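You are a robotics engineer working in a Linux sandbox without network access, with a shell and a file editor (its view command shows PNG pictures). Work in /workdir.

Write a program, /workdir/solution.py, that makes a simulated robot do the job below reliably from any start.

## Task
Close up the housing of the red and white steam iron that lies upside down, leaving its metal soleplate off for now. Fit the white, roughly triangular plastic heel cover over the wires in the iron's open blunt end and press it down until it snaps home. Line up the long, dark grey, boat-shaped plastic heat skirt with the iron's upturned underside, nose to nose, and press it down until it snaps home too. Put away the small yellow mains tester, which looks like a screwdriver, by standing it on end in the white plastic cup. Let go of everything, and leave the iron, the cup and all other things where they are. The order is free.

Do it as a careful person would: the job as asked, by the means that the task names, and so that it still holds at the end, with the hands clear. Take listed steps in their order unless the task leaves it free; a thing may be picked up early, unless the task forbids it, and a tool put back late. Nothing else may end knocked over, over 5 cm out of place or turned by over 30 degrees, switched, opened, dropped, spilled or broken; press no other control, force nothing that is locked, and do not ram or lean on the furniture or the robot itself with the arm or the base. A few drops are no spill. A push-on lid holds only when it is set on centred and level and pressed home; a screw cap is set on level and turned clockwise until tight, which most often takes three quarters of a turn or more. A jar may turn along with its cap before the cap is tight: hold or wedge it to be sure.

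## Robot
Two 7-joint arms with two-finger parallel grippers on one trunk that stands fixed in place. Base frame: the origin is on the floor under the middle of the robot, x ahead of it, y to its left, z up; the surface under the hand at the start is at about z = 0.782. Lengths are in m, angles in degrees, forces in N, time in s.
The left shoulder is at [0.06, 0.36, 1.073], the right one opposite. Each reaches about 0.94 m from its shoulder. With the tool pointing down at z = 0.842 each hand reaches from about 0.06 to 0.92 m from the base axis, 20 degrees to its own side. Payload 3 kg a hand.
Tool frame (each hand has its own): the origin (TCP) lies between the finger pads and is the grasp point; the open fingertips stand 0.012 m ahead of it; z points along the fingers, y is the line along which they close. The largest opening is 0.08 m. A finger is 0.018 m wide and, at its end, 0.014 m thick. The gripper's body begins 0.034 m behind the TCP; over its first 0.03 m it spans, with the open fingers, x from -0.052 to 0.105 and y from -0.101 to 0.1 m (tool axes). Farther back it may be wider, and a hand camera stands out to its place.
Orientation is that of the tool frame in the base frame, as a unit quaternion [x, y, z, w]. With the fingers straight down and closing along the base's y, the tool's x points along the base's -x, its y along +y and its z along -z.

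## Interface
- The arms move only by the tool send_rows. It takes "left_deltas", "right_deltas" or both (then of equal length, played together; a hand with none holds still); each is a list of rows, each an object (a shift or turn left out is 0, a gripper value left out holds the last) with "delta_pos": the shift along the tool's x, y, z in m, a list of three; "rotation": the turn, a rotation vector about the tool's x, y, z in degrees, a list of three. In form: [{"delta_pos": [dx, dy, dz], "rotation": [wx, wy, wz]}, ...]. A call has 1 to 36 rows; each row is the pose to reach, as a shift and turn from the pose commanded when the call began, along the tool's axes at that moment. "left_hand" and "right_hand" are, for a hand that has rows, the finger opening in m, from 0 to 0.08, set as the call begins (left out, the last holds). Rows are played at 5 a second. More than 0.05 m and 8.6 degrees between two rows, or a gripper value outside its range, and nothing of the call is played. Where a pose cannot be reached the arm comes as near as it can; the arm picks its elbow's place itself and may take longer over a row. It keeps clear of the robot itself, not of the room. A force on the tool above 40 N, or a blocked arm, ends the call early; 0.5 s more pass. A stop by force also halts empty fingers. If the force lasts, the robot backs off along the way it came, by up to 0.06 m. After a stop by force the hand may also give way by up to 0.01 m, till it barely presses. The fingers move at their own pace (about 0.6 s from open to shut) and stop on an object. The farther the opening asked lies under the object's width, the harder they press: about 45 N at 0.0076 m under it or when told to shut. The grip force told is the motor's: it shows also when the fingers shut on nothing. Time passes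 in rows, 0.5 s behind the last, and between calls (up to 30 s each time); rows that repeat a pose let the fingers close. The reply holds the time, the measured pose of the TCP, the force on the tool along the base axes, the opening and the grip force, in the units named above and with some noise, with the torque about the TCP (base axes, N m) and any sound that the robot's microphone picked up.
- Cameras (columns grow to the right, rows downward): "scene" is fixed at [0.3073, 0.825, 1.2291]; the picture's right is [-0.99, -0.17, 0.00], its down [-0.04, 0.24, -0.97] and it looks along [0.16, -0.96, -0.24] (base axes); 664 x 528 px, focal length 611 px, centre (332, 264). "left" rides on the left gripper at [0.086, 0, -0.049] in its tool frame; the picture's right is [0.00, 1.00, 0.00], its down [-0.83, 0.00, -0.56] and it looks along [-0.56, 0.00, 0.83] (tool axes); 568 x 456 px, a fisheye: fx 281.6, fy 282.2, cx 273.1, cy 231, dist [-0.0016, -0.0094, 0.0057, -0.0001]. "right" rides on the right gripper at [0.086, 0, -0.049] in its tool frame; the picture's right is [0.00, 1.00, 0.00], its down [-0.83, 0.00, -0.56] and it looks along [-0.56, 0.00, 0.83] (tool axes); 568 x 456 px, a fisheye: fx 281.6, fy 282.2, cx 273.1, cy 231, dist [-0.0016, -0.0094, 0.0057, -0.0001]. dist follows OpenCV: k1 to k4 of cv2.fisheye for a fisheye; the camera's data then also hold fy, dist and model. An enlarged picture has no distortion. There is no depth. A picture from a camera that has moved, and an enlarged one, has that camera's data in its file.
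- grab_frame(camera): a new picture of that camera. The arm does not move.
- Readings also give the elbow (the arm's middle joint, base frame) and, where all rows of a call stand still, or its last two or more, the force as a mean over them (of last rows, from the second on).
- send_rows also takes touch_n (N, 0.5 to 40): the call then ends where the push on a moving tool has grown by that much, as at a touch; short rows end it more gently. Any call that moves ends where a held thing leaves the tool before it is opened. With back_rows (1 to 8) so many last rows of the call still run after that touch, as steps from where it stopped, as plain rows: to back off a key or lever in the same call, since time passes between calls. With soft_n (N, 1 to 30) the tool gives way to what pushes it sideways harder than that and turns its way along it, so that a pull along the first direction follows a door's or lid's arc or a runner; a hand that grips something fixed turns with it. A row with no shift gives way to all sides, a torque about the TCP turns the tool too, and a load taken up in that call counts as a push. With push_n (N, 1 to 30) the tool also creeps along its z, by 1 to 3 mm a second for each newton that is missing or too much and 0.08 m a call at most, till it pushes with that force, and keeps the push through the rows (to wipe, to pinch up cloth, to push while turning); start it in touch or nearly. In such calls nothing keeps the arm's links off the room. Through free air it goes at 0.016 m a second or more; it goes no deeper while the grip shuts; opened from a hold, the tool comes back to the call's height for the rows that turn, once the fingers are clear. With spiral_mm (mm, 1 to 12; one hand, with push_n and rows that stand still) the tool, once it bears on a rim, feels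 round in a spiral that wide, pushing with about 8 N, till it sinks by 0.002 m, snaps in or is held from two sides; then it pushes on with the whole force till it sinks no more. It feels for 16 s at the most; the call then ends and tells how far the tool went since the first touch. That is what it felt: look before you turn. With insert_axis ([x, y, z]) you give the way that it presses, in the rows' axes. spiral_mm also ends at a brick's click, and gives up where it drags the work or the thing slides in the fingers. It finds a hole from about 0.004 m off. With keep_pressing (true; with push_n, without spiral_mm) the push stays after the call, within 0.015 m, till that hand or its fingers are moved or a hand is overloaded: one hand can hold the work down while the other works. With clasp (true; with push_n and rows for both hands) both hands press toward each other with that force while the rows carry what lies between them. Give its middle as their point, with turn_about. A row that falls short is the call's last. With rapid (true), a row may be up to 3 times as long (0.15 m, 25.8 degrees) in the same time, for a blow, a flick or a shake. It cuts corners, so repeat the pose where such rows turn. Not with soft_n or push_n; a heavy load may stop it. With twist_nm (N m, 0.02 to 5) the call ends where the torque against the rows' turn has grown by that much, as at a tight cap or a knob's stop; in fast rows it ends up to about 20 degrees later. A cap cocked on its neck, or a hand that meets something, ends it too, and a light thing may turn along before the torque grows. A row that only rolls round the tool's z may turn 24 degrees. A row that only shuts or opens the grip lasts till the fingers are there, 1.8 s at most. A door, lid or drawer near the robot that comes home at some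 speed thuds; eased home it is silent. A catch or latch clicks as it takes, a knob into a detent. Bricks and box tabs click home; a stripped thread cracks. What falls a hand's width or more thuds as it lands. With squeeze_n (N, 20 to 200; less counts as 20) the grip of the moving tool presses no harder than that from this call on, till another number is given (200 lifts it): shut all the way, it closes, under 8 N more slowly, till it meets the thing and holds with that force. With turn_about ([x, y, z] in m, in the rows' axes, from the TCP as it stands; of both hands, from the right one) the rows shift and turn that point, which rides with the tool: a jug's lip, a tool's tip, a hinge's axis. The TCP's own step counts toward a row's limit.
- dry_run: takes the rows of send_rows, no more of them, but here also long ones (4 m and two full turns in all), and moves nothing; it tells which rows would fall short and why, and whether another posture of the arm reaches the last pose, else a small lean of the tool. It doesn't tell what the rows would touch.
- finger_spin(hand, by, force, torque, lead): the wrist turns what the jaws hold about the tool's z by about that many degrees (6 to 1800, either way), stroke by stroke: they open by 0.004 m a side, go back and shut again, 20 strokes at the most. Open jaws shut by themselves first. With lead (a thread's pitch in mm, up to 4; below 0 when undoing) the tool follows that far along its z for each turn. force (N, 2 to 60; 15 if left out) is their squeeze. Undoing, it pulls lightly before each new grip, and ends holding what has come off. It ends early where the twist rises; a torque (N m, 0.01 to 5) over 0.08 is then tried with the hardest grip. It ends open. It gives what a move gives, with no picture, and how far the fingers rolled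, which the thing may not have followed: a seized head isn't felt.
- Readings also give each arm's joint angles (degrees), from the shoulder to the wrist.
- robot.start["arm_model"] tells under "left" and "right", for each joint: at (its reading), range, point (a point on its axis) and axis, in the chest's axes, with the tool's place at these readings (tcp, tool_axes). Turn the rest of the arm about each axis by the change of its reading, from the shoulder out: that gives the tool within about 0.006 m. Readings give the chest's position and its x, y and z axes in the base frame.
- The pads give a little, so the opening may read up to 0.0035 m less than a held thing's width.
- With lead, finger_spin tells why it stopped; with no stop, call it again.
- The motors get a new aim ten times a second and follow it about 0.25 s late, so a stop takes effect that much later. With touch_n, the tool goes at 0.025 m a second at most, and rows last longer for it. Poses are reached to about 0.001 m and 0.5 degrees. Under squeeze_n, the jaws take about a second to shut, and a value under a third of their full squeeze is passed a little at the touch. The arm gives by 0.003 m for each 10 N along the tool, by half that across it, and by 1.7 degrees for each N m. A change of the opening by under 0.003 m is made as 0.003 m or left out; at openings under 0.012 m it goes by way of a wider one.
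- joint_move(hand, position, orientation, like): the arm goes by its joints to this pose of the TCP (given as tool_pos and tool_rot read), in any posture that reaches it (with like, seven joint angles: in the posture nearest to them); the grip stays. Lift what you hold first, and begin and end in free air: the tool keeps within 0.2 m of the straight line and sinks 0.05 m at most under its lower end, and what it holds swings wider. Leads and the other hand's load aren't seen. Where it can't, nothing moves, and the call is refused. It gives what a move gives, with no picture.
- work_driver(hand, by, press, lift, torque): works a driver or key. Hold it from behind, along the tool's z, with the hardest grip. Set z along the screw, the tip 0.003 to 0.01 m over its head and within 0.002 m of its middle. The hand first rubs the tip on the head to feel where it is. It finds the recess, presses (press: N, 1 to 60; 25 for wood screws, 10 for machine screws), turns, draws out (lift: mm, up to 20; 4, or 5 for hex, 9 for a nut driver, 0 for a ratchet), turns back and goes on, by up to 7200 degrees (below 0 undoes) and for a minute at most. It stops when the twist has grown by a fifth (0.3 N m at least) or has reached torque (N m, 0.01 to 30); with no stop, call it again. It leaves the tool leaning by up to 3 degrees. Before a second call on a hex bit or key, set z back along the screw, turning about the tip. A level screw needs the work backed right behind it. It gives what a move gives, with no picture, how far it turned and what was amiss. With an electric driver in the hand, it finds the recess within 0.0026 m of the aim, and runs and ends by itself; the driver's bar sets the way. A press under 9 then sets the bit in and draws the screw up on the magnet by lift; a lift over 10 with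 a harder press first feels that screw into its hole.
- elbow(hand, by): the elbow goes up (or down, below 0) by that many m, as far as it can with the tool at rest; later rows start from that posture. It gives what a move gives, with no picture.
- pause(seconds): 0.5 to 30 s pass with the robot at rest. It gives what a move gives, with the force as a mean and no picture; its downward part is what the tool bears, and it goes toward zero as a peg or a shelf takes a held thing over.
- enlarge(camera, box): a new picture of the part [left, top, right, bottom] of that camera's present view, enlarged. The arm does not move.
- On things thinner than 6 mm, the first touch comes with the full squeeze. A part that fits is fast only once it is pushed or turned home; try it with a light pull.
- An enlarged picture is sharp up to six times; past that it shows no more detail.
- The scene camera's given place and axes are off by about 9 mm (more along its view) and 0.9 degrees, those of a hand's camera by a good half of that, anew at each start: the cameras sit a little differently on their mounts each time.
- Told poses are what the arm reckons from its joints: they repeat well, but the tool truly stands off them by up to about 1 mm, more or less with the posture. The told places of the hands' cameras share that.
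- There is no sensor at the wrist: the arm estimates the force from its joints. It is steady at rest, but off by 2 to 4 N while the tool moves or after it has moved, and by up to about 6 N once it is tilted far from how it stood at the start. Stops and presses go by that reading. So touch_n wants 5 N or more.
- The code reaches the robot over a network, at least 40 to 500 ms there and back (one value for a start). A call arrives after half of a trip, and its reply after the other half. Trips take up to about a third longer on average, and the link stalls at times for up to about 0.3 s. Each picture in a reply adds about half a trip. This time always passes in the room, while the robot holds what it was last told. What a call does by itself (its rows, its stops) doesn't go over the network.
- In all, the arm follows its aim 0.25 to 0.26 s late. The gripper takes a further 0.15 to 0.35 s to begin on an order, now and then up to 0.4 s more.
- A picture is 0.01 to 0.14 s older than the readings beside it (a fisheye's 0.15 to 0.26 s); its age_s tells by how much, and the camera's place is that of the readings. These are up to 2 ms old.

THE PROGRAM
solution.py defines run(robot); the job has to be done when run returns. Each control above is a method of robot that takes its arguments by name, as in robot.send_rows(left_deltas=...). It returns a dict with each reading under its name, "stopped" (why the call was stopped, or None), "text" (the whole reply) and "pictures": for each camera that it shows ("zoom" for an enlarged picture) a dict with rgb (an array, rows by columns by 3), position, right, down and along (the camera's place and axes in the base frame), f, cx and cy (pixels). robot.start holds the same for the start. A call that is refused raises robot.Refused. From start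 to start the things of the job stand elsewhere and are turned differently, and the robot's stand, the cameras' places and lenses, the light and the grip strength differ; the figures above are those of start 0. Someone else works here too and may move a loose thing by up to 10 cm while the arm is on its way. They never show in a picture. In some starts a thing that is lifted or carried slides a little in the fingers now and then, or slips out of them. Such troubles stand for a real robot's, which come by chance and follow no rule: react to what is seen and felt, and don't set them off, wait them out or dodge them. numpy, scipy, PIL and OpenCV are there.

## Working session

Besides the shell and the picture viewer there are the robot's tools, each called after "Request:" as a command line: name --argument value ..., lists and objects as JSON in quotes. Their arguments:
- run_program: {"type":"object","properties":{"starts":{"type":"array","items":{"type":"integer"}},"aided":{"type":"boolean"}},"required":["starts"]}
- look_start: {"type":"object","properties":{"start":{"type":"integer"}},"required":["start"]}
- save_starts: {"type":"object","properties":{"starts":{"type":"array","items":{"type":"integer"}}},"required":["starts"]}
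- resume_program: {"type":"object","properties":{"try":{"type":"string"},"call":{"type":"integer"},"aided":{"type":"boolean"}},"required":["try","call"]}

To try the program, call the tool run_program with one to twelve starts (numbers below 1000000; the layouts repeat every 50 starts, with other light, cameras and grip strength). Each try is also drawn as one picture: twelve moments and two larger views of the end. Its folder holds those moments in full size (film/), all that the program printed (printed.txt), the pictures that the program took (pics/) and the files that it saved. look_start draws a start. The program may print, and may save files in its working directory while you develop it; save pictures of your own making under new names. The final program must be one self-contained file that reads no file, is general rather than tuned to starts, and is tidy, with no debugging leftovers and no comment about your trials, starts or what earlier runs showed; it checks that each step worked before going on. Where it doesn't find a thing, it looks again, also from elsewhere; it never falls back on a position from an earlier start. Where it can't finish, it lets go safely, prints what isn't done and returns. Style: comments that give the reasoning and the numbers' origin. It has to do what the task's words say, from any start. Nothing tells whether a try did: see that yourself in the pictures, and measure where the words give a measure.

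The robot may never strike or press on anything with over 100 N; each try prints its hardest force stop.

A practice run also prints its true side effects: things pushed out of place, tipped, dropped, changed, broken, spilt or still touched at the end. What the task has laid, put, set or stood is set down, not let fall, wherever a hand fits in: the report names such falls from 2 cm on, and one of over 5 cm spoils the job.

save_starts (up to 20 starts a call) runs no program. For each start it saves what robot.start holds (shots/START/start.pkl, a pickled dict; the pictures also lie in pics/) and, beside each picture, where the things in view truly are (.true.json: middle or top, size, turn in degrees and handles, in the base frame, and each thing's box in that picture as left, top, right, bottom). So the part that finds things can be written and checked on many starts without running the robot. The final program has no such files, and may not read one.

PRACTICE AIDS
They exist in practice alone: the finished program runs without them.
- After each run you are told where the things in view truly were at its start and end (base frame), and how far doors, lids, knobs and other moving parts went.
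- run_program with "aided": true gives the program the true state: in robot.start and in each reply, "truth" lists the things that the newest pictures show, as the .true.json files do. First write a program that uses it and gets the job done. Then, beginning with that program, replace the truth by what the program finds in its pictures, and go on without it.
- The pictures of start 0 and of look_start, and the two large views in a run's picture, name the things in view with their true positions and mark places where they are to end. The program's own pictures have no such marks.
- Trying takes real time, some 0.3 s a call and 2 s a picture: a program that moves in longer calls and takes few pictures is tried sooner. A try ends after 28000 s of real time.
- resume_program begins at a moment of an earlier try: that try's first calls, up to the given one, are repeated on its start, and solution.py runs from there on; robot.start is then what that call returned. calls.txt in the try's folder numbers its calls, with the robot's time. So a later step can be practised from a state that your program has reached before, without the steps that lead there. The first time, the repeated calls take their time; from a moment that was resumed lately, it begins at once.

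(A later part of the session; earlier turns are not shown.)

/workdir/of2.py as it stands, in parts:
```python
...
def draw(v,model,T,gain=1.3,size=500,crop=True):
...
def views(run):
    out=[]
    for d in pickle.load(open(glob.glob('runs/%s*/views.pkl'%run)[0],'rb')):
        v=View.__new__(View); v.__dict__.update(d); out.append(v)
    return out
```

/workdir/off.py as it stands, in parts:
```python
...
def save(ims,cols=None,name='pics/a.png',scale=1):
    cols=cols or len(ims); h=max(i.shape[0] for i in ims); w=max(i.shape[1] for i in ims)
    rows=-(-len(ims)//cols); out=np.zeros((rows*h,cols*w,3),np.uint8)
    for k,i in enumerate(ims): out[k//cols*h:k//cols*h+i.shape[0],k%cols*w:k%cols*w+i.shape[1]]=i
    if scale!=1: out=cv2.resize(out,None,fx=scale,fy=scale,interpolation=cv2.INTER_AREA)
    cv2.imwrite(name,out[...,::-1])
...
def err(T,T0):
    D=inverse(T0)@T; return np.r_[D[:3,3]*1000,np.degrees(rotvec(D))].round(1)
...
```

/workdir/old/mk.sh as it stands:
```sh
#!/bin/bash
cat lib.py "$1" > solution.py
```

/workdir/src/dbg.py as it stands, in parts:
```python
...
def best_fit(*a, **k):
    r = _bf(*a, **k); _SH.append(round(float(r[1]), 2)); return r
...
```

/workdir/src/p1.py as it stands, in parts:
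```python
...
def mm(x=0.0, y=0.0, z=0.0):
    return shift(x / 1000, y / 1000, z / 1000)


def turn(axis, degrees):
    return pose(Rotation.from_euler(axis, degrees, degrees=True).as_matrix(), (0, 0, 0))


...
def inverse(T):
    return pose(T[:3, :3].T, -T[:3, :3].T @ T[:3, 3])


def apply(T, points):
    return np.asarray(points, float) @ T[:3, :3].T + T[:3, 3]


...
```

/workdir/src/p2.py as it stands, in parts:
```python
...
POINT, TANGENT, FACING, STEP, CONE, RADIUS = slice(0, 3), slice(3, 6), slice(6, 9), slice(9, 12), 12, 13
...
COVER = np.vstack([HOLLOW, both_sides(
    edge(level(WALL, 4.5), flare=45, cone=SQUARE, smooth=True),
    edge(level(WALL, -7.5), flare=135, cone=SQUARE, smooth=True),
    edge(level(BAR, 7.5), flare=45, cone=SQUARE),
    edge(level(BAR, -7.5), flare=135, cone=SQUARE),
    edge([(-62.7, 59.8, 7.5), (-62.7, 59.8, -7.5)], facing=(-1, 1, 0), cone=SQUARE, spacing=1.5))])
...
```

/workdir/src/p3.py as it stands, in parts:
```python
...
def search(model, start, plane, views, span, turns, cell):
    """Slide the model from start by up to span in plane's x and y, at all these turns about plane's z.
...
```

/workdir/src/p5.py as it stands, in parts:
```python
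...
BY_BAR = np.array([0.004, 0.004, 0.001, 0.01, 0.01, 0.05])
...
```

View /workdir/pics/a.png

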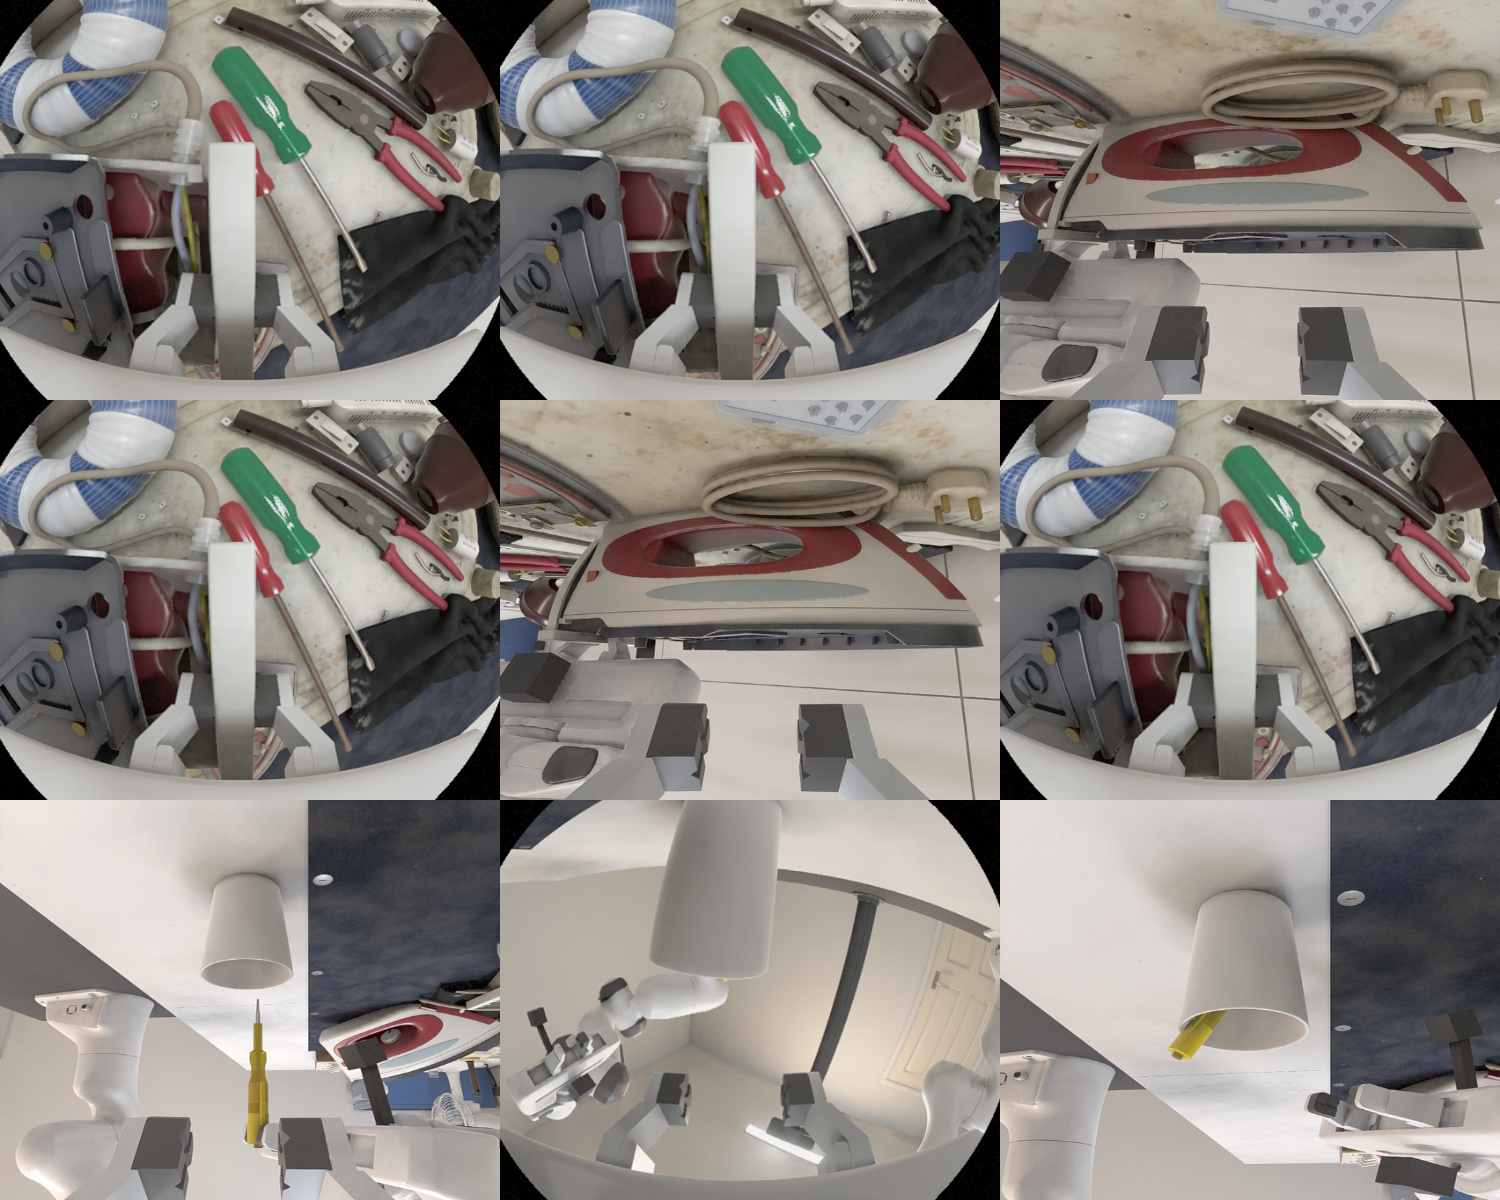

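```bash
cd /workdir
cat > t.py <<'E'
exec(open('of2.py').read())
SEAT=mm(18.7,1,61)@turn('z',.3); BY_BAR = np.array([0.004, 0.004, 0.001, 0.01, 0.01, 0.05])
G=mm(-56, 2, 0) @ turn('y', -90) @ turn('x', -25) @ turn('z', 90) @ turn('y',180)
A=views('026'); B=views('027')
pairs=[(A[i],A[i+1]) for i in range(len(A)-1) if A[i].n in (86,90,93,96)]+[(B[i],B[i+1]) for i in (0,2,4,6,8,10)]
P=COVER[:,POINT]; T=COVER[:,TANGENT]
models={'all':COVER,'bar+near':COVER[(P[:,0]<-.053)|(P[:,1]>.03)],'bar':COVER[P[:,0]<-.053]}
rng=np.random.default_rng(0); ims=[]
for a,b in pairs:
    nom=a.tool@inverse(G)@mm(-.2,1,-.2); pads=a.tool@turn('x',90); print(a.n)
    for name,M in models.items():
        f,s=best_fit(M,[nom],BY_BAR,[a,b],'right'); out=[]
        for d in ((0,6,0),(4,-3,4),(-3,8,-5)):
            g0=pads@mm(d[0],d[1])@turn('z',d[2])@inverse(pads)@nom
            g=[g0]+search(M,g0,pads,[a,b],0.02,range(-12,13,3),0.002); h,t=best_fit(M,g,BY_BAR,[a,b],'right'); out.append((err(h,nom)[[0,1,5]].tolist(),round(float(t),2)))
        print('  %-9s'%name,err(f,nom),round(s,2),out)
    if a.n in (93,96): ims+=[draw(v,COVER,nom,size=400,gain=1.8) for v in (a,b)]
save(ims,4)
E
python t.py
```

```text
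86
  all       [ 0.   0.1 -0.2 -0.  -0.2  0.6] 0.72 [([0.0, 0.1, 0.6], 0.72), ([0.1, 0.1, 0.6], 0.72), ([-0.0, 0.1, 0.6], 0.72)]
  bar+near  [ 0.   0.  -0.2  0.  -0.1  0.5] 0.72 [([0.0, 0.0, 0.5], 0.72), ([0.1, 0.1, 0.5], 0.71), ([-0.0, 0.1, 0.5], 0.72)]
  bar       [ 0.  -0.  -0.3 -0.  -0.1  0.5] 0.7 [([0.0, -0.0, 0.5], 0.7), ([0.1, 0.0, 0.5], 0.7), ([-0.0, 0.0, 0.5], 0.7)]
90
  all       [ 0.  -0.6 -0.3  0.  -0.   0. ] 0.77 [([-0.0, -0.6, -0.0], 0.77), ([-0.3, -0.4, 0.2], 0.78), ([-0.1, -0.5, 0.0], 0.77)]
  bar+near  [ 0.  -0.5 -0.2  0.1 -0.1  0. ] 0.75 [([0.0, -0.6, -0.0], 0.75), ([-0.3, -0.2, 0.3], 0.76), ([4.5, -7.0, -5.7], 0.61)]
  bar       [ 0.  -0.5 -0.2  0.  -0.1 -0. ] 0.77 [([0.5, -0.8, -0.2], 0.77), ([-0.4, -0.2, 0.3], 0.78), ([3.3, -14.7, -5.2], 0.62)]
93
  all       [ 0.1 -0.3 -0.3 -0.3 -0.3  0.3] 0.47 [([0.1, -0.4, 0.4], 0.52), ([-0.0, -0.4, 0.3], 0.53), ([0.0, -4.2, 0.5], 0.52)]
  bar+near  [ 0.1 -0.3 -0.3 -0.2 -0.2  0.4] 0.73 [([0.1, -0.4, 0.4], 0.73), ([0.0, -3.1, 0.4], 0.71), ([5.7, -5.8, -4.4], 0.52)]
  bar       [ 0.1 -0.3 -0.4 -0.3 -0.2  0.4] 0.73 [([0.1, -0.3, 0.4], 0.73), ([0.0, -0.2, 0.4], 0.73), ([7.1, -11.4, -1.0], 0.5)]
96
  all       [-0.5 -0.2  0.2  0.2 -0.3  0.4] 0.46 [([-0.7, -2.4, 0.8], 0.48), ([-3.5, 4.6, 5.2], 0.37), ([0.1, -14.6, 0.6], 0.46)]
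  bar+near  [-0.6  0.1 -0.   0.2 -0.1  0.7] 0.66 [([-0.6, -2.6, 0.6], 0.69), ([-2.9, 3.4, 3.9], 0.54), ([4.6, -14.5, -0.4], 0.5)]
  bar       [-0.6  0.2 -0.1  0.2 -0.   0.7] 0.74 [([5.4, 7.2, 8.9], 0.49), ([-3.6, 4.8, 5.4], 0.57), ([3.3, 5.5, 6.8], 0.49)]
2
  all       [-0.1  0.2 -0.2 -0.1 -0.2  0.7] 0.54 [([-0.1, 0.1, 0.6], 0.54), ([-0.1, 0.2, 0.7], 0.54), ([-0.1, 0.1, 0.6], 0.54)]
  bar+near  [ 0.   0.2 -0.3 -0.3 -0.2  0.8] 0.73 [([-0.0, 0.2, 0.7], 0.73), ([-0.6, 0.8, 1.2], 0.68), ([4.6, -6.5, -5.4], 0.52)]
  bar       [-0.   0.3 -0.4 -0.3 -0.1  0.7] 0.68 [([-0.0, 0.3, 0.7], 0.68), ([0.1, 0.3, 0.7], 0.68), ([-0.0, 0.3, 0.8], 0.68)]
5
  all       [-0.7 -0.3  0.1  0.  -0.3  0.4] 0.46 [([-0.7, -3.3, 0.4], 0.48), ([4.8, -14.6, -0.1], 0.39), ([4.8, -14.6, -0.2], 0.39)]
  bar+near  [-0.8 -0.2  0.1  0.1 -0.2  0.5] 0.66 [([-0.7, -3.3, 0.4], 0.69), ([-3.1, 2.8, 3.4], 0.56), ([4.9, -14.6, -0.1], 0.53)]
  bar       [-0.8 -0.1 -0.   0.2 -0.   0.5] 0.7 [([6.1, -1.3, -0.1], 0.51), ([-3.7, 4.0, 4.6], 0.57), ([3.7, 4.9, 6.2], 0.49)]
8
  all       [-0.3 -0.7  0.   0.1 -0.2 -0.1] 0.45 [([3.1, -3.5, -2.5], 0.37), ([-2.4, 1.3, 1.8], 0.36), ([3.3, -15.6, -2.4], 0.38)]
  bar+near  [-0.3 -0.6  0.   0.1 -0.2 -0. ] 0.64 [([2.7, -4.1, -3.2], 0.55), ([-2.1, 0.7, 1.2], 0.54), ([4.7, -6.7, -5.5], 0.5)]
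  bar       [-0.3 -0.4 -0.1  0.1 -0.1  0.2] 0.66 [([3.3, 5.4, 6.6], 0.55), ([1.6, 3.3, 4.1], 0.57), ([4.9, -13.2, -3.8], 0.53)]
10
  all       [-0.3 -0.6  0.   0.1 -0.2  0. ] 0.45 [([6.1, -12.7, 7.4], 0.36), ([-2.5, 1.3, 1.7], 0.37), ([5.1, -6.4, -5.1], 0.35)]
  bar+near  [-0.3 -0.5  0.   0.1 -0.2  0.1] 0.64 [([2.7, -4.2, -3.2], 0.56), ([-2.6, 0.2, 0.6], 0.55), ([4.9, -6.6, -5.4], 0.5)]
  bar       [-0.3 -0.3 -0.1  0.1 -0.1  0.3] 0.67 [([3.3, 5.3, 6.6], 0.56), ([1.6, 3.3, 4.1], 0.57), ([6.7, -12.1, 7.1], 0.5)]
13
  all       [-0.3 -0.3  0.2  0.  -0.3  0.3] 0.47 [([4.5, -2.2, -1.2], 0.33), ([-2.7, 0.3, 3.0], 0.35), ([5.2, -6.3, -5.0], 0.38)]
  bar+near  [-0.3 -0.4  0.1  0.  -0.2  0.2] 0.66 [([3.8, -2.9, -1.9], 0.48), ([-2.7, 0.2, 2.9], 0.48), ([6.7, -10.9, -4.3], 0.51)]
  bar       [-0.4 -0.2 -0.1  0.1 -0.   0.4] 0.7 [([5.1, 6.7, 8.3], 0.53), ([5.0, 6.6, 8.3], 0.53), ([5.9, 14.2, -7.5], 0.5)]
31
  all       [-0.5  0.9 -0.2 -0.  -0.3  1.5] 0.45 [([-0.6, -2.0, 0.7], 0.46), ([5.0, -6.3, -5.0], 0.41), ([0.9, -13.8, 3.4], 0.38)]
  bar+near  [-0.5  0.9 -0.3  0.  -0.2  1.5] 0.65 [([8.7, -7.7, -6.0], 0.51), ([4.3, -14.6, -1.5], 0.5), ([5.3, -6.2, -5.0], 0.51)]
  bar       [-0.5  1.2 -0.4  0.  -0.1  1.8] 0.69 [([1.6, -18.4, 5.9], 0.51), ([-2.6, 5.3, 6.0], 0.54), ([5.4, -6.1, -4.9], 0.52)]
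```

View /workdir/pics/a.png

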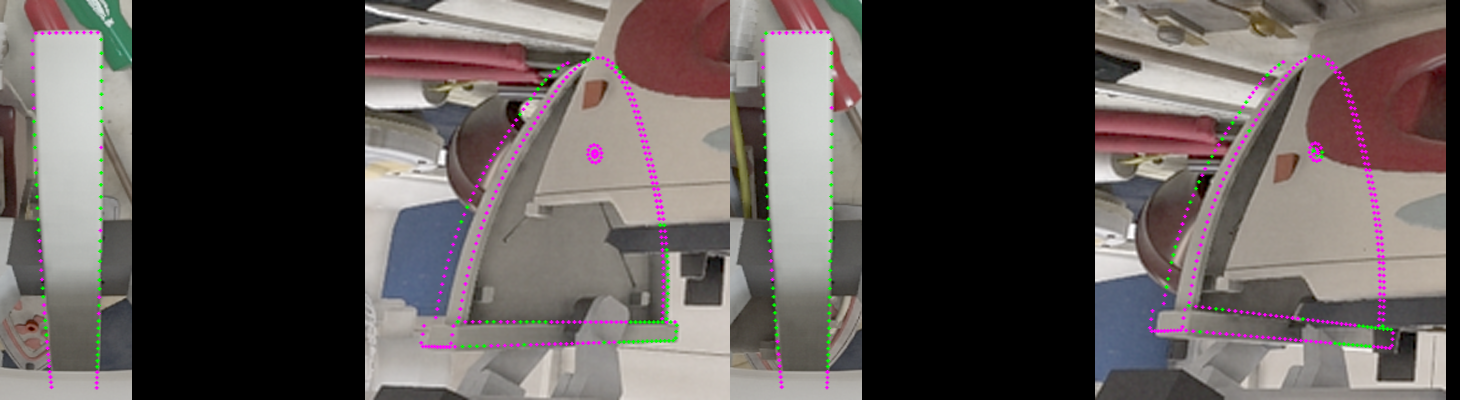

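```bash
cd /workdir; cat > t.py <<'E'
exec(open('of2.py').read())
BY_BAR = np.array([0.004, 0.004, 0.001, 0.01, 0.01, 0.05])
G=mm(-56, 2, 0) @ turn('y', -90) @ turn('x', -25) @ turn('z', 90) @ turn('y',180)
A=views('026'); B=views('027')
R=[v for v in A if v.n in (86,90,93,96)]+[B[i] for i in (0,2,4,6,8,10)]
P=COVER[:,POINT]; M=COVER[P[:,0]<-.053]
for a in R:
    nom=a.tool@inverse(G)@mm(-.2,1,-.2); pads=a.tool@turn('x',90)
    f,s=best_fit(M,[nom],BY_BAR,[a],'right'); out=[]
    for d in ((0,3,0),(1.3,2.7,0),(2.5,5.4,0),(0,8,0),(0,0,4),(4,8,-3)):
        g0=pads@mm(d[0],-d[1])@turn('z',d[2])@inverse(pads)@nom
        h,t=best_fit(M,[g0],BY_BAR,[a],'right'); out.append((err(h,g0)[[0,1,5]].tolist(),round(float(t),2)))
    print(a.n,err(f,nom),round(s,2),out)
print(apply(inverse(G),[(0,0,0)]), G)
E
python t.py
```

```text
86 [ 0.9 -2.6 -0.3 -0.  -0.1 -2.1] 0.84 [([2.9, -3.1, -1.3], 0.81), ([3.4, -2.2, -1.7], 0.82), ([5.6, -1.5, -1.0], 0.78), ([5.8, -3.3, 0.4], 0.78), ([-1.6, -2.3, -2.2], 0.75), ([9.6, -0.2, -0.3], 0.85)]
90 [ 0.3 -1.  -0.2  0.1 -0.1 -0.5] 0.78 [([2.5, -1.7, 0.1], 0.79), ([2.8, -0.7, -0.2], 0.77), ([5.3, -0.4, 0.1], 0.78), ([5.8, -2.4, 1.3], 0.75), ([-1.2, -1.6, -1.3], 0.74), ([8.8, 1.1, 1.0], 0.77)]
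93 [ 0.9 -0.2 -0.4 -0.3 -0.1  0.4] 0.8 [([3.1, -1.1, 0.8], 0.79), ([3.5, -0.0, 0.6], 0.79), ([6.1, -0.0, 0.6], 0.8), ([6.0, -1.7, 2.2], 0.77), ([-0.6, -1.0, -0.5], 0.77), ([8.4, 0.6, 0.6], 0.72)]
96 [ 0.  -0.5 -0.1  0.2 -0.   0.1] 0.77 [([2.3, -1.3, 0.5], 0.77), ([2.6, -0.3, 0.2], 0.76), ([5.1, -0.1, 0.5], 0.76), ([5.5, -2.1, 1.8], 0.78), ([-1.4, -1.3, -1.0], 0.77), ([8.7, 1.2, 1.2], 0.73)]
2 [ 0.4 -0.2 -0.4 -0.3 -0.1  0.2] 0.81 [([2.7, -1.1, 0.6], 0.82), ([3.0, -0.1, 0.3], 0.8), ([5.5, 0.1, 0.5], 0.8), ([5.9, -1.8, 1.9], 0.77), ([-1.0, -0.9, -0.7], 0.78), ([8.4, 1.5, 1.3], 0.75)]
5 [ 0.3 -1.  -0.1  0.1 -0.  -0.3] 0.73 [([1.9, -1.3, 0.6], 0.72), ([2.4, -0.5, 0.1], 0.73), ([4.8, -0.2, 0.4], 0.71), ([4.3, -1.4, 2.5], 0.71), ([-1.6, -1.0, -0.6], 0.7), ([8.4, 0.9, 1.0], 0.71)]
8 [ 0.3 -0.9 -0.1  0.1 -0.  -0.3] 0.78 [([2.8, -1.8, 0.0], 0.78), ([3.1, -0.8, -0.2], 0.78), ([5.7, -0.6, -0.1], 0.77), ([6.5, -3.1, 0.8], 0.74), ([-0.4, -2.2, -1.8], 0.73), ([8.7, 1.0, 1.0], 0.77)]
10 [ 0.3 -0.8 -0.1  0.1 -0.  -0.2] 0.78 [([2.8, -1.7, 0.1], 0.78), ([3.1, -0.7, -0.1], 0.78), ([5.7, -0.6, -0.1], 0.77), ([6.7, -3.2, 0.7], 0.75), ([-0.3, -2.2, -1.8], 0.74), ([8.7, 1.0, 1.0], 0.77)]
13 [ 0.4 -1.1 -0.1 -0.  -0.  -0.5] 0.8 [([2.9, -2.1, -0.2], 0.79), ([3.2, -1.0, -0.4], 0.8), ([5.9, -1.0, -0.4], 0.79), ([6.6, -3.2, 0.7], 0.75), ([-0.2, -2.4, -1.9], 0.74), ([8.8, 1.0, 1.0], 0.78)]
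31 [ 0.9 -1.1 -0.2  0.3 -0.1 -0.4] 0.81 [([2.4, -0.8, 1.0], 0.8), ([3.1, -0.3, 0.3], 0.79), ([5.3, 0.5, 1.0], 0.79), ([6.3, -2.0, 1.8], 0.79), ([-0.8, -1.3, -0.9], 0.8), ([9.5, 1.1, 1.1], 0.79)]
[[-0.02 -0.    0.05]] [[-0.42 -0.    0.91 -0.06]
 [-0.91  0.   -0.42  0.  ]
 [-0.   -1.   -0.    0.  ]
 [ 0.    0.    0.    1.  ]]
```

```bash
cd /workdir; ls; cat mk.sh; wc -l src/*.py
```

```text
__pycache__
base.py
c1.py
c2.py
fit.py
lib.py
m1.pkl
mb.py
mc.py
mh.pkl
mh.py
mk.sh
ms.pkl
ms.py
of2.py
off.py
old
pics
runs
see.py
shots
solution.py
src
start0
t.py
vis.py
#!/bin/sh
# mk.sh -> development build; mk.sh final -> the program alone
cd /workdir; cat src/p1.py src/p2.py src/p3.py src/p4.py src/p5.py > solution.py
[ "$1" = final ] || cat src/dbg.py $1 >> solution.py
python -m py_compile solution.py && wc -l solution.py
   72 src/dbg.py
   82 src/p1.py
  126 src/p2.py
  282 src/p3.py
  193 src/p4.py
  392 src/p5.py
   21 src/x1.py
   22 src/x2.py
 1190 total
```

```bash
cd /workdir; cat src/p1.py src/p2.py
```

```text
"""Snap the heat skirt and the heel cover onto the iron, and stand the mains tester in the cup.

Both hand cameras first look the bench over from many sides. Those pictures calibrate the cameras' mounts and show
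where the things are: each is known by a wire model of its edges, which is searched for and then fitted to the
pictures. Every grip and every placing is preceded by a new look, and a step that goes wrong is begun again from
what the cameras then show.

Poses are 4 x 4 matrices in metres. The parts' own dimensions are written in millimetres.
"""
import functools
import itertools

import cv2
import numpy as np
from scipy.interpolate import make_interp_spline
from scipy.ndimage import maximum_filter
from scipy.optimize import least_squares
from scipy.spatial.transform import Rotation

# ---------------------------------------------------------------------------------------------------------- poses

UP = np.array([0.0, 0.0, 1.0])


def unit(v):
    v = np.asarray(v, float)
    return v / np.linalg.norm(v, axis=-1, keepdims=True)


def pose(rotation, position):
    T = np.eye(4)
    T[:3, :3], T[:3, 3] = rotation, position
    return T


def shift(x=0.0, y=0.0, z=0.0):
    return pose(np.eye(3), (x, y, z))


def mm(x=0.0, y=0.0, z=0.0):
    return shift(x / 1000, y / 1000, z / 1000)


def turn(axis, degrees):
    return pose(Rotation.from_euler(axis, degrees, degrees=True).as_matrix(), (0, 0, 0))


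def spin(vector):
    return pose(Rotation.from_rotvec(vector).as_matrix(), (0, 0, 0))


def inverse(T):
    return pose(T[:3, :3].T, -T[:3, :3].T @ T[:3, 3])


def apply(T, points):
    return np.asarray(points, float) @ T[:3, :3].T + T[:3, 3]


def place(T):
    return T[:3, 3]


def rotvec(T):
    return Rotation.from_matrix(T[:3, :3]).as_rotvec()


def axes(z, y, position=(0, 0, 0)):
    """The pose with this z axis whose y axis lies nearest to the given one."""
    z = unit(z)
    y = unit(np.asarray(y) - z * np.dot(y, z))
    return pose(np.column_stack([np.cross(y, z), y, z]), position)


def angle(a, b):
    return np.degrees(np.linalg.norm(rotvec(inverse(a) @ b)))


def near(a, b, distance, degrees=180):
    return np.linalg.norm(place(b) - place(a)) <= distance and angle(a, b) <= degrees


# --------------------------------------------------------------------------------------------------- wire models

# A model is an array with one row for each short piece of edge:
#   POINT, TANGENT  where the piece is and which way it runs
#   FACING, CONE    it shows from within the cone (a cosine) round that direction
#   STEP            how the colour on its left differs from that on its right, or ANY where the background decides
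#   RADIUS          for the outline of a round body: how far left of the POINT, which is on the axis, the edge shows
POINT, TANGENT, FACING, STEP, CONE, RADIUS = slice(0, 3), slice(3, 6), slice(6, 9), slice(9, 12), 12, 13
BRIGHTER, REDDER, YELLOWER = np.eye(3)
ANY = np.zeros(3)
# A square edge shows as long as one of its two faces does: 135 degrees, less 10 for grazing views.
SQUARE = 125


def edge(corners, step=ANY, facing=UP, flare=0, cone=70, smooth=False, spacing=3.0, radius=0.0):
    """An edge through corners given in mm. Flare tips its facing to the right by so many degrees."""
    corners = np.array(corners, float)
    along = np.r_[0, np.cumsum(np.linalg.norm(np.diff(corners, axis=0), axis=1))]
    line = make_interp_spline(along, corners / 1000, k=3 if smooth else 1)
    count = max(2, round(along[-1] / spacing))
    at = (np.arange(count) + 0.5) * along[-1] / count
    tangent = unit(line(at, 1))
    facing = Rotation.from_rotvec(tangent * flare, degrees=True).apply(unit(facing))
    looks = np.tile(np.r_[step, np.cos(np.radians(cone))], (count, 1))
    radius = np.interp(at, along, np.broadcast_to(radius, along.shape)) / 1000
    return np.column_stack([line(at), tangent, facing, looks, radius])


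def level(corners, z):
    return [(x, y, z) for x, y in corners]


def circle(x, y, z, radius, spacing=2.0, **options):
    """A level circle, run anticlockwise so that its inside is on the left."""
    angles = np.linspace(0, 2 * np.pi, 13)
    corners = level(zip(x + radius * np.cos(angles), y + radius * np.sin(angles)), z)
    return edge(corners, smooth=True, spacing=spacing, **options)


def placed(T, model):
    model = model.copy()
    model[:, POINT] = apply(T, model[:, POINT])
    for part in (TANGENT, FACING):
        model[:, part] = model[:, part] @ T[:3, :3].T
    return model


def both_sides(*edges):
    """The edges and their mirror images in y. Those run backwards, so that their left stays the same side."""
    model = np.vstack(edges)
    return np.vstack([model, model * np.r_[1, -1, 1, -1, 1, -1, 1, -1, 1, 1, 1, 1, 1, 1]])


# All dimensions below were triangulated from close pictures of the parts, to about half a millimetre.

# Housing, as it lies: origin at half height on its centre plane, x toward the nose, z up.
FLANK = dict(facing=(0, 1, -0.6), cone=65, smooth=True)
TANK_WINDOW = (-0.7, -0.2, -0.7)
HOUSING = both_sides(
    # the red oval round the handle, the blue-grey tank window, the red stripe up the nose
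    edge([(-34.8, 26.4, -46.5), (-72.6, 26.7, -45.4), (-104.3, 26.6, -40), (-120.1, 27.3, -32.9), (-127.1, 29.4, -23.8),
          (-126.6, 32.8, -11.7), (-115.2, 39.7, 2.5), (-87.2, 45.4, 13.6), (-29.1, 49.9, 19.8), (28.8, 41.7, 18.1),
          (58.4, 30.9, 12.1), (74.3, 21.3, 2.4), (77.8, 13.1, -11.9), (69.8, 11.9, -25.6)], REDDER, **FLANK),
    edge([(78.1, 29.8, 31.9), (61.8, 35, 28.7), (25.1, 44.7, 25.3), (-19.7, 50.8, 25), (-51.6, 52.8, 27.8),
          (-67.6, 53, 31.7)], TANK_WINDOW, **FLANK),
    edge([(-68.1, 53.1, 33.8), (-52.3, 55.6, 39.3), (-15.5, 56.8, 44), (32, 50, 44.7), (63.7, 40.4, 42.4),
          (79.8, 32.4, 39.1)], TANK_WINDOW, **FLANK),
    edge([(85.1, 7.3, -20.7), (108.6, 7.8, 7.4), (128.3, 7.7, 36.2)], REDDER, (0.4, 1, -0.6), cone=65),
    # what still shows from above with the skirt on: the side wall's top at the heel, and the lug for the cover
    edge([(-103, -52.8, 52), (-124, -50.7, 52)], BRIGHTER, (0, 0.2, 1), cone=45, spacing=1.5),
    edge(level([(-143, -53.4), (-137, -53.4), (-137, -46.2), (-143, -46.2), (-143, -53.4)], 55.6), BRIGHTER,
         cone=45, spacing=1.5))

# Heat skirt: origin under its middle, x toward the nose.
SKIRT = np.vstack([
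    # the rim's top, which is cut down along the middle of the left side
    edge([(-102.7, -59.4, 14), (-69.1, -62.5, 15.2), (-35.2, -62.8, 15.1), (-1.4, -59.8, 15.2), (37.3, -51.3, 15.1),
          (75.9, -38, 12.6), (100.2, -25.9, 11.6), (120.2, -12.9, 12.7)], cone=65, smooth=True),
    edge([(120.2, 15.1, 11), (102.3, 25.4, 13.7), (84.9, 35.3, 12.4)], cone=65),
    edge([(67.8, 42.2, 3.2), (39.8, 52.3, 3.4), (9.9, 59.6, 3.6), (-20.2, 63.4, 3.6)], cone=65, smooth=True),
    edge([(-32.3, 63.5, 11.4), (-54.5, 63.7, 11.9), (-78.5, 62.9, 10.6), (-102.7, 60.5, 10.5)], cone=65, smooth=True),
    # where the floor meets the rim, and the rear edge
    edge([(-103.6, -53.7, 4.2), (-70.3, -56.3, 4.7), (-34.9, -56.5, 4.5), (0.5, -53, 4.7), (40.6, -44.2, 2.7),
          (80, -26.9, 5.4), (100.3, -17.5, 2.7), (117.6, -7.7, 1.1)], BRIGHTER, (0, 0.4, 1), cone=60, smooth=True),
    edge([(117, 7.3, 3.1), (97.7, 18.7, 4.1), (79.1, 29, 2.6)], BRIGHTER, (0, -0.6, 1), cone=55),
    edge([(-40, 60.4, 3.4), (-70.2, 59.8, 3), (-103.4, 56.9, 2.5)], BRIGHTER, (0, -0.6, 1), cone=55),
    edge([(-123.2, -32.9, 2.8), (-123.2, -47.9, 2.9)], cone=60),
    edge([(-122.9, 47.9, 3.1), (-124.7, 26, 3.2)], cone=60),
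    # the lower edge, for views from the side
    edge([(-115.2, 56.6, 1.9), (-70.2, 62.7, 1.8), (-19.8, 63, 1.9), (30.7, 54.7, 1.9), (81, 36.1, 2),
          (116.8, 15, 1.7)], BRIGHTER, (0, 1, -0.6), cone=60, smooth=True),
    # brass contacts, screw posts, holes
    both_sides(circle(-90.2, 20, 6.9, 4, spacing=1.5, step=YELLOWER),
               circle(-102.1, 34, 15.7, 1.1, spacing=1.2, step=-BRIGHTER, cone=45)),
    circle(-113.1, -38.9, 3, 5, cone=45), circle(-54.1, 4.6, 2.7, 8.8, cone=50), circle(33.1, 2, 2.3, 10.3, cone=60),
    circle(-71.6, -5.6, 3.4, 8.2, step=-BRIGHTER, cone=40),
    edge(level([(-38.9, 19.5), (-28.8, 6.3), (-17, 12), (-27.2, 27.9), (-38.9, 19.5)], 3), cone=55)])

# Heel cover: origin in its middle, x toward the tip, z out of its hollow side. A wall 12 mm high runs round it,
# and a bar of 9 x 15 x 120 mm closes its wide end.
WALL = [(63, 0), (60.8, 7.6), (51, 18.6), (31, 30.9), (1, 45.4), (-29, 53.7), (-54, 55.8)]
BAR = [(-54, 60), (-62.7, 60), (-62.7, 0)]
HOLLOW = np.vstack([
    both_sides(edge(level([(60.6, 0), (58.9, 6.6), (49.6, 16.9), (29.9, 28.7), (0, 42.9), (-29.4, 50.8), (-54, 52.9)],
                          4.4), -BRIGHTER, flare=-35, cone=45, smooth=True),
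               edge([(-54, 0, 7.5), (-54, 60, 7.5)], flare=45)),
    circle(18.7, 0, 4.3, 4, step=BRIGHTER, cone=60),
    circle(18.7, 0, 4.3, 1.4, spacing=1.0, step=-BRIGHTER, cone=60)])
COVER = np.vstack([HOLLOW, both_sides(
    edge(level(WALL, 4.5), flare=45, cone=SQUARE, smooth=True),
    edge(level(WALL, -7.5), flare=135, cone=SQUARE, smooth=True),
    edge(level(BAR, 7.5), flare=45, cone=SQUARE),
    edge(level(BAR, -7.5), flare=135, cone=SQUARE),
    edge([(-62.7, 59.8, 7.5), (-62.7, 59.8, -7.5)], facing=(-1, 1, 0), cone=SQUARE, spacing=1.5))])

# Mains tester: origin in its middle, x toward the blade. Only its yellow part is modelled: the outline and both ends.
TESTER = np.vstack([
    both_sides(edge([(x, 0, 0) for x in (-64, -14, -2, 8, 14, 16.5, 42)], YELLOWER, cone=180,
                    radius=(-7.2, -7, -5.2, -6.3, -6.3, -3.6, -3.6))),
    placed(mm(-64.5) @ turn('y', -90), circle(0, 0, 0, 6.8, spacing=1.5, step=-YELLOWER, flare=90, cone=60)),
    placed(mm(42) @ turn('y', 90), circle(0, 0, 0, 3.6, spacing=1.5, step=-YELLOWER, flare=90, cone=60))])

# Cup: origin under its middle. The rim's outer and inner edge, and the foot.
CUP = np.vstack([circle(0, 0, 98, 36.8, spacing=4), circle(0, 0, 98, 35, spacing=4, step=-BRIGHTER),
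                 circle(0, 0, 0, 27.5, spacing=4, flare=90, cone=75)])
```

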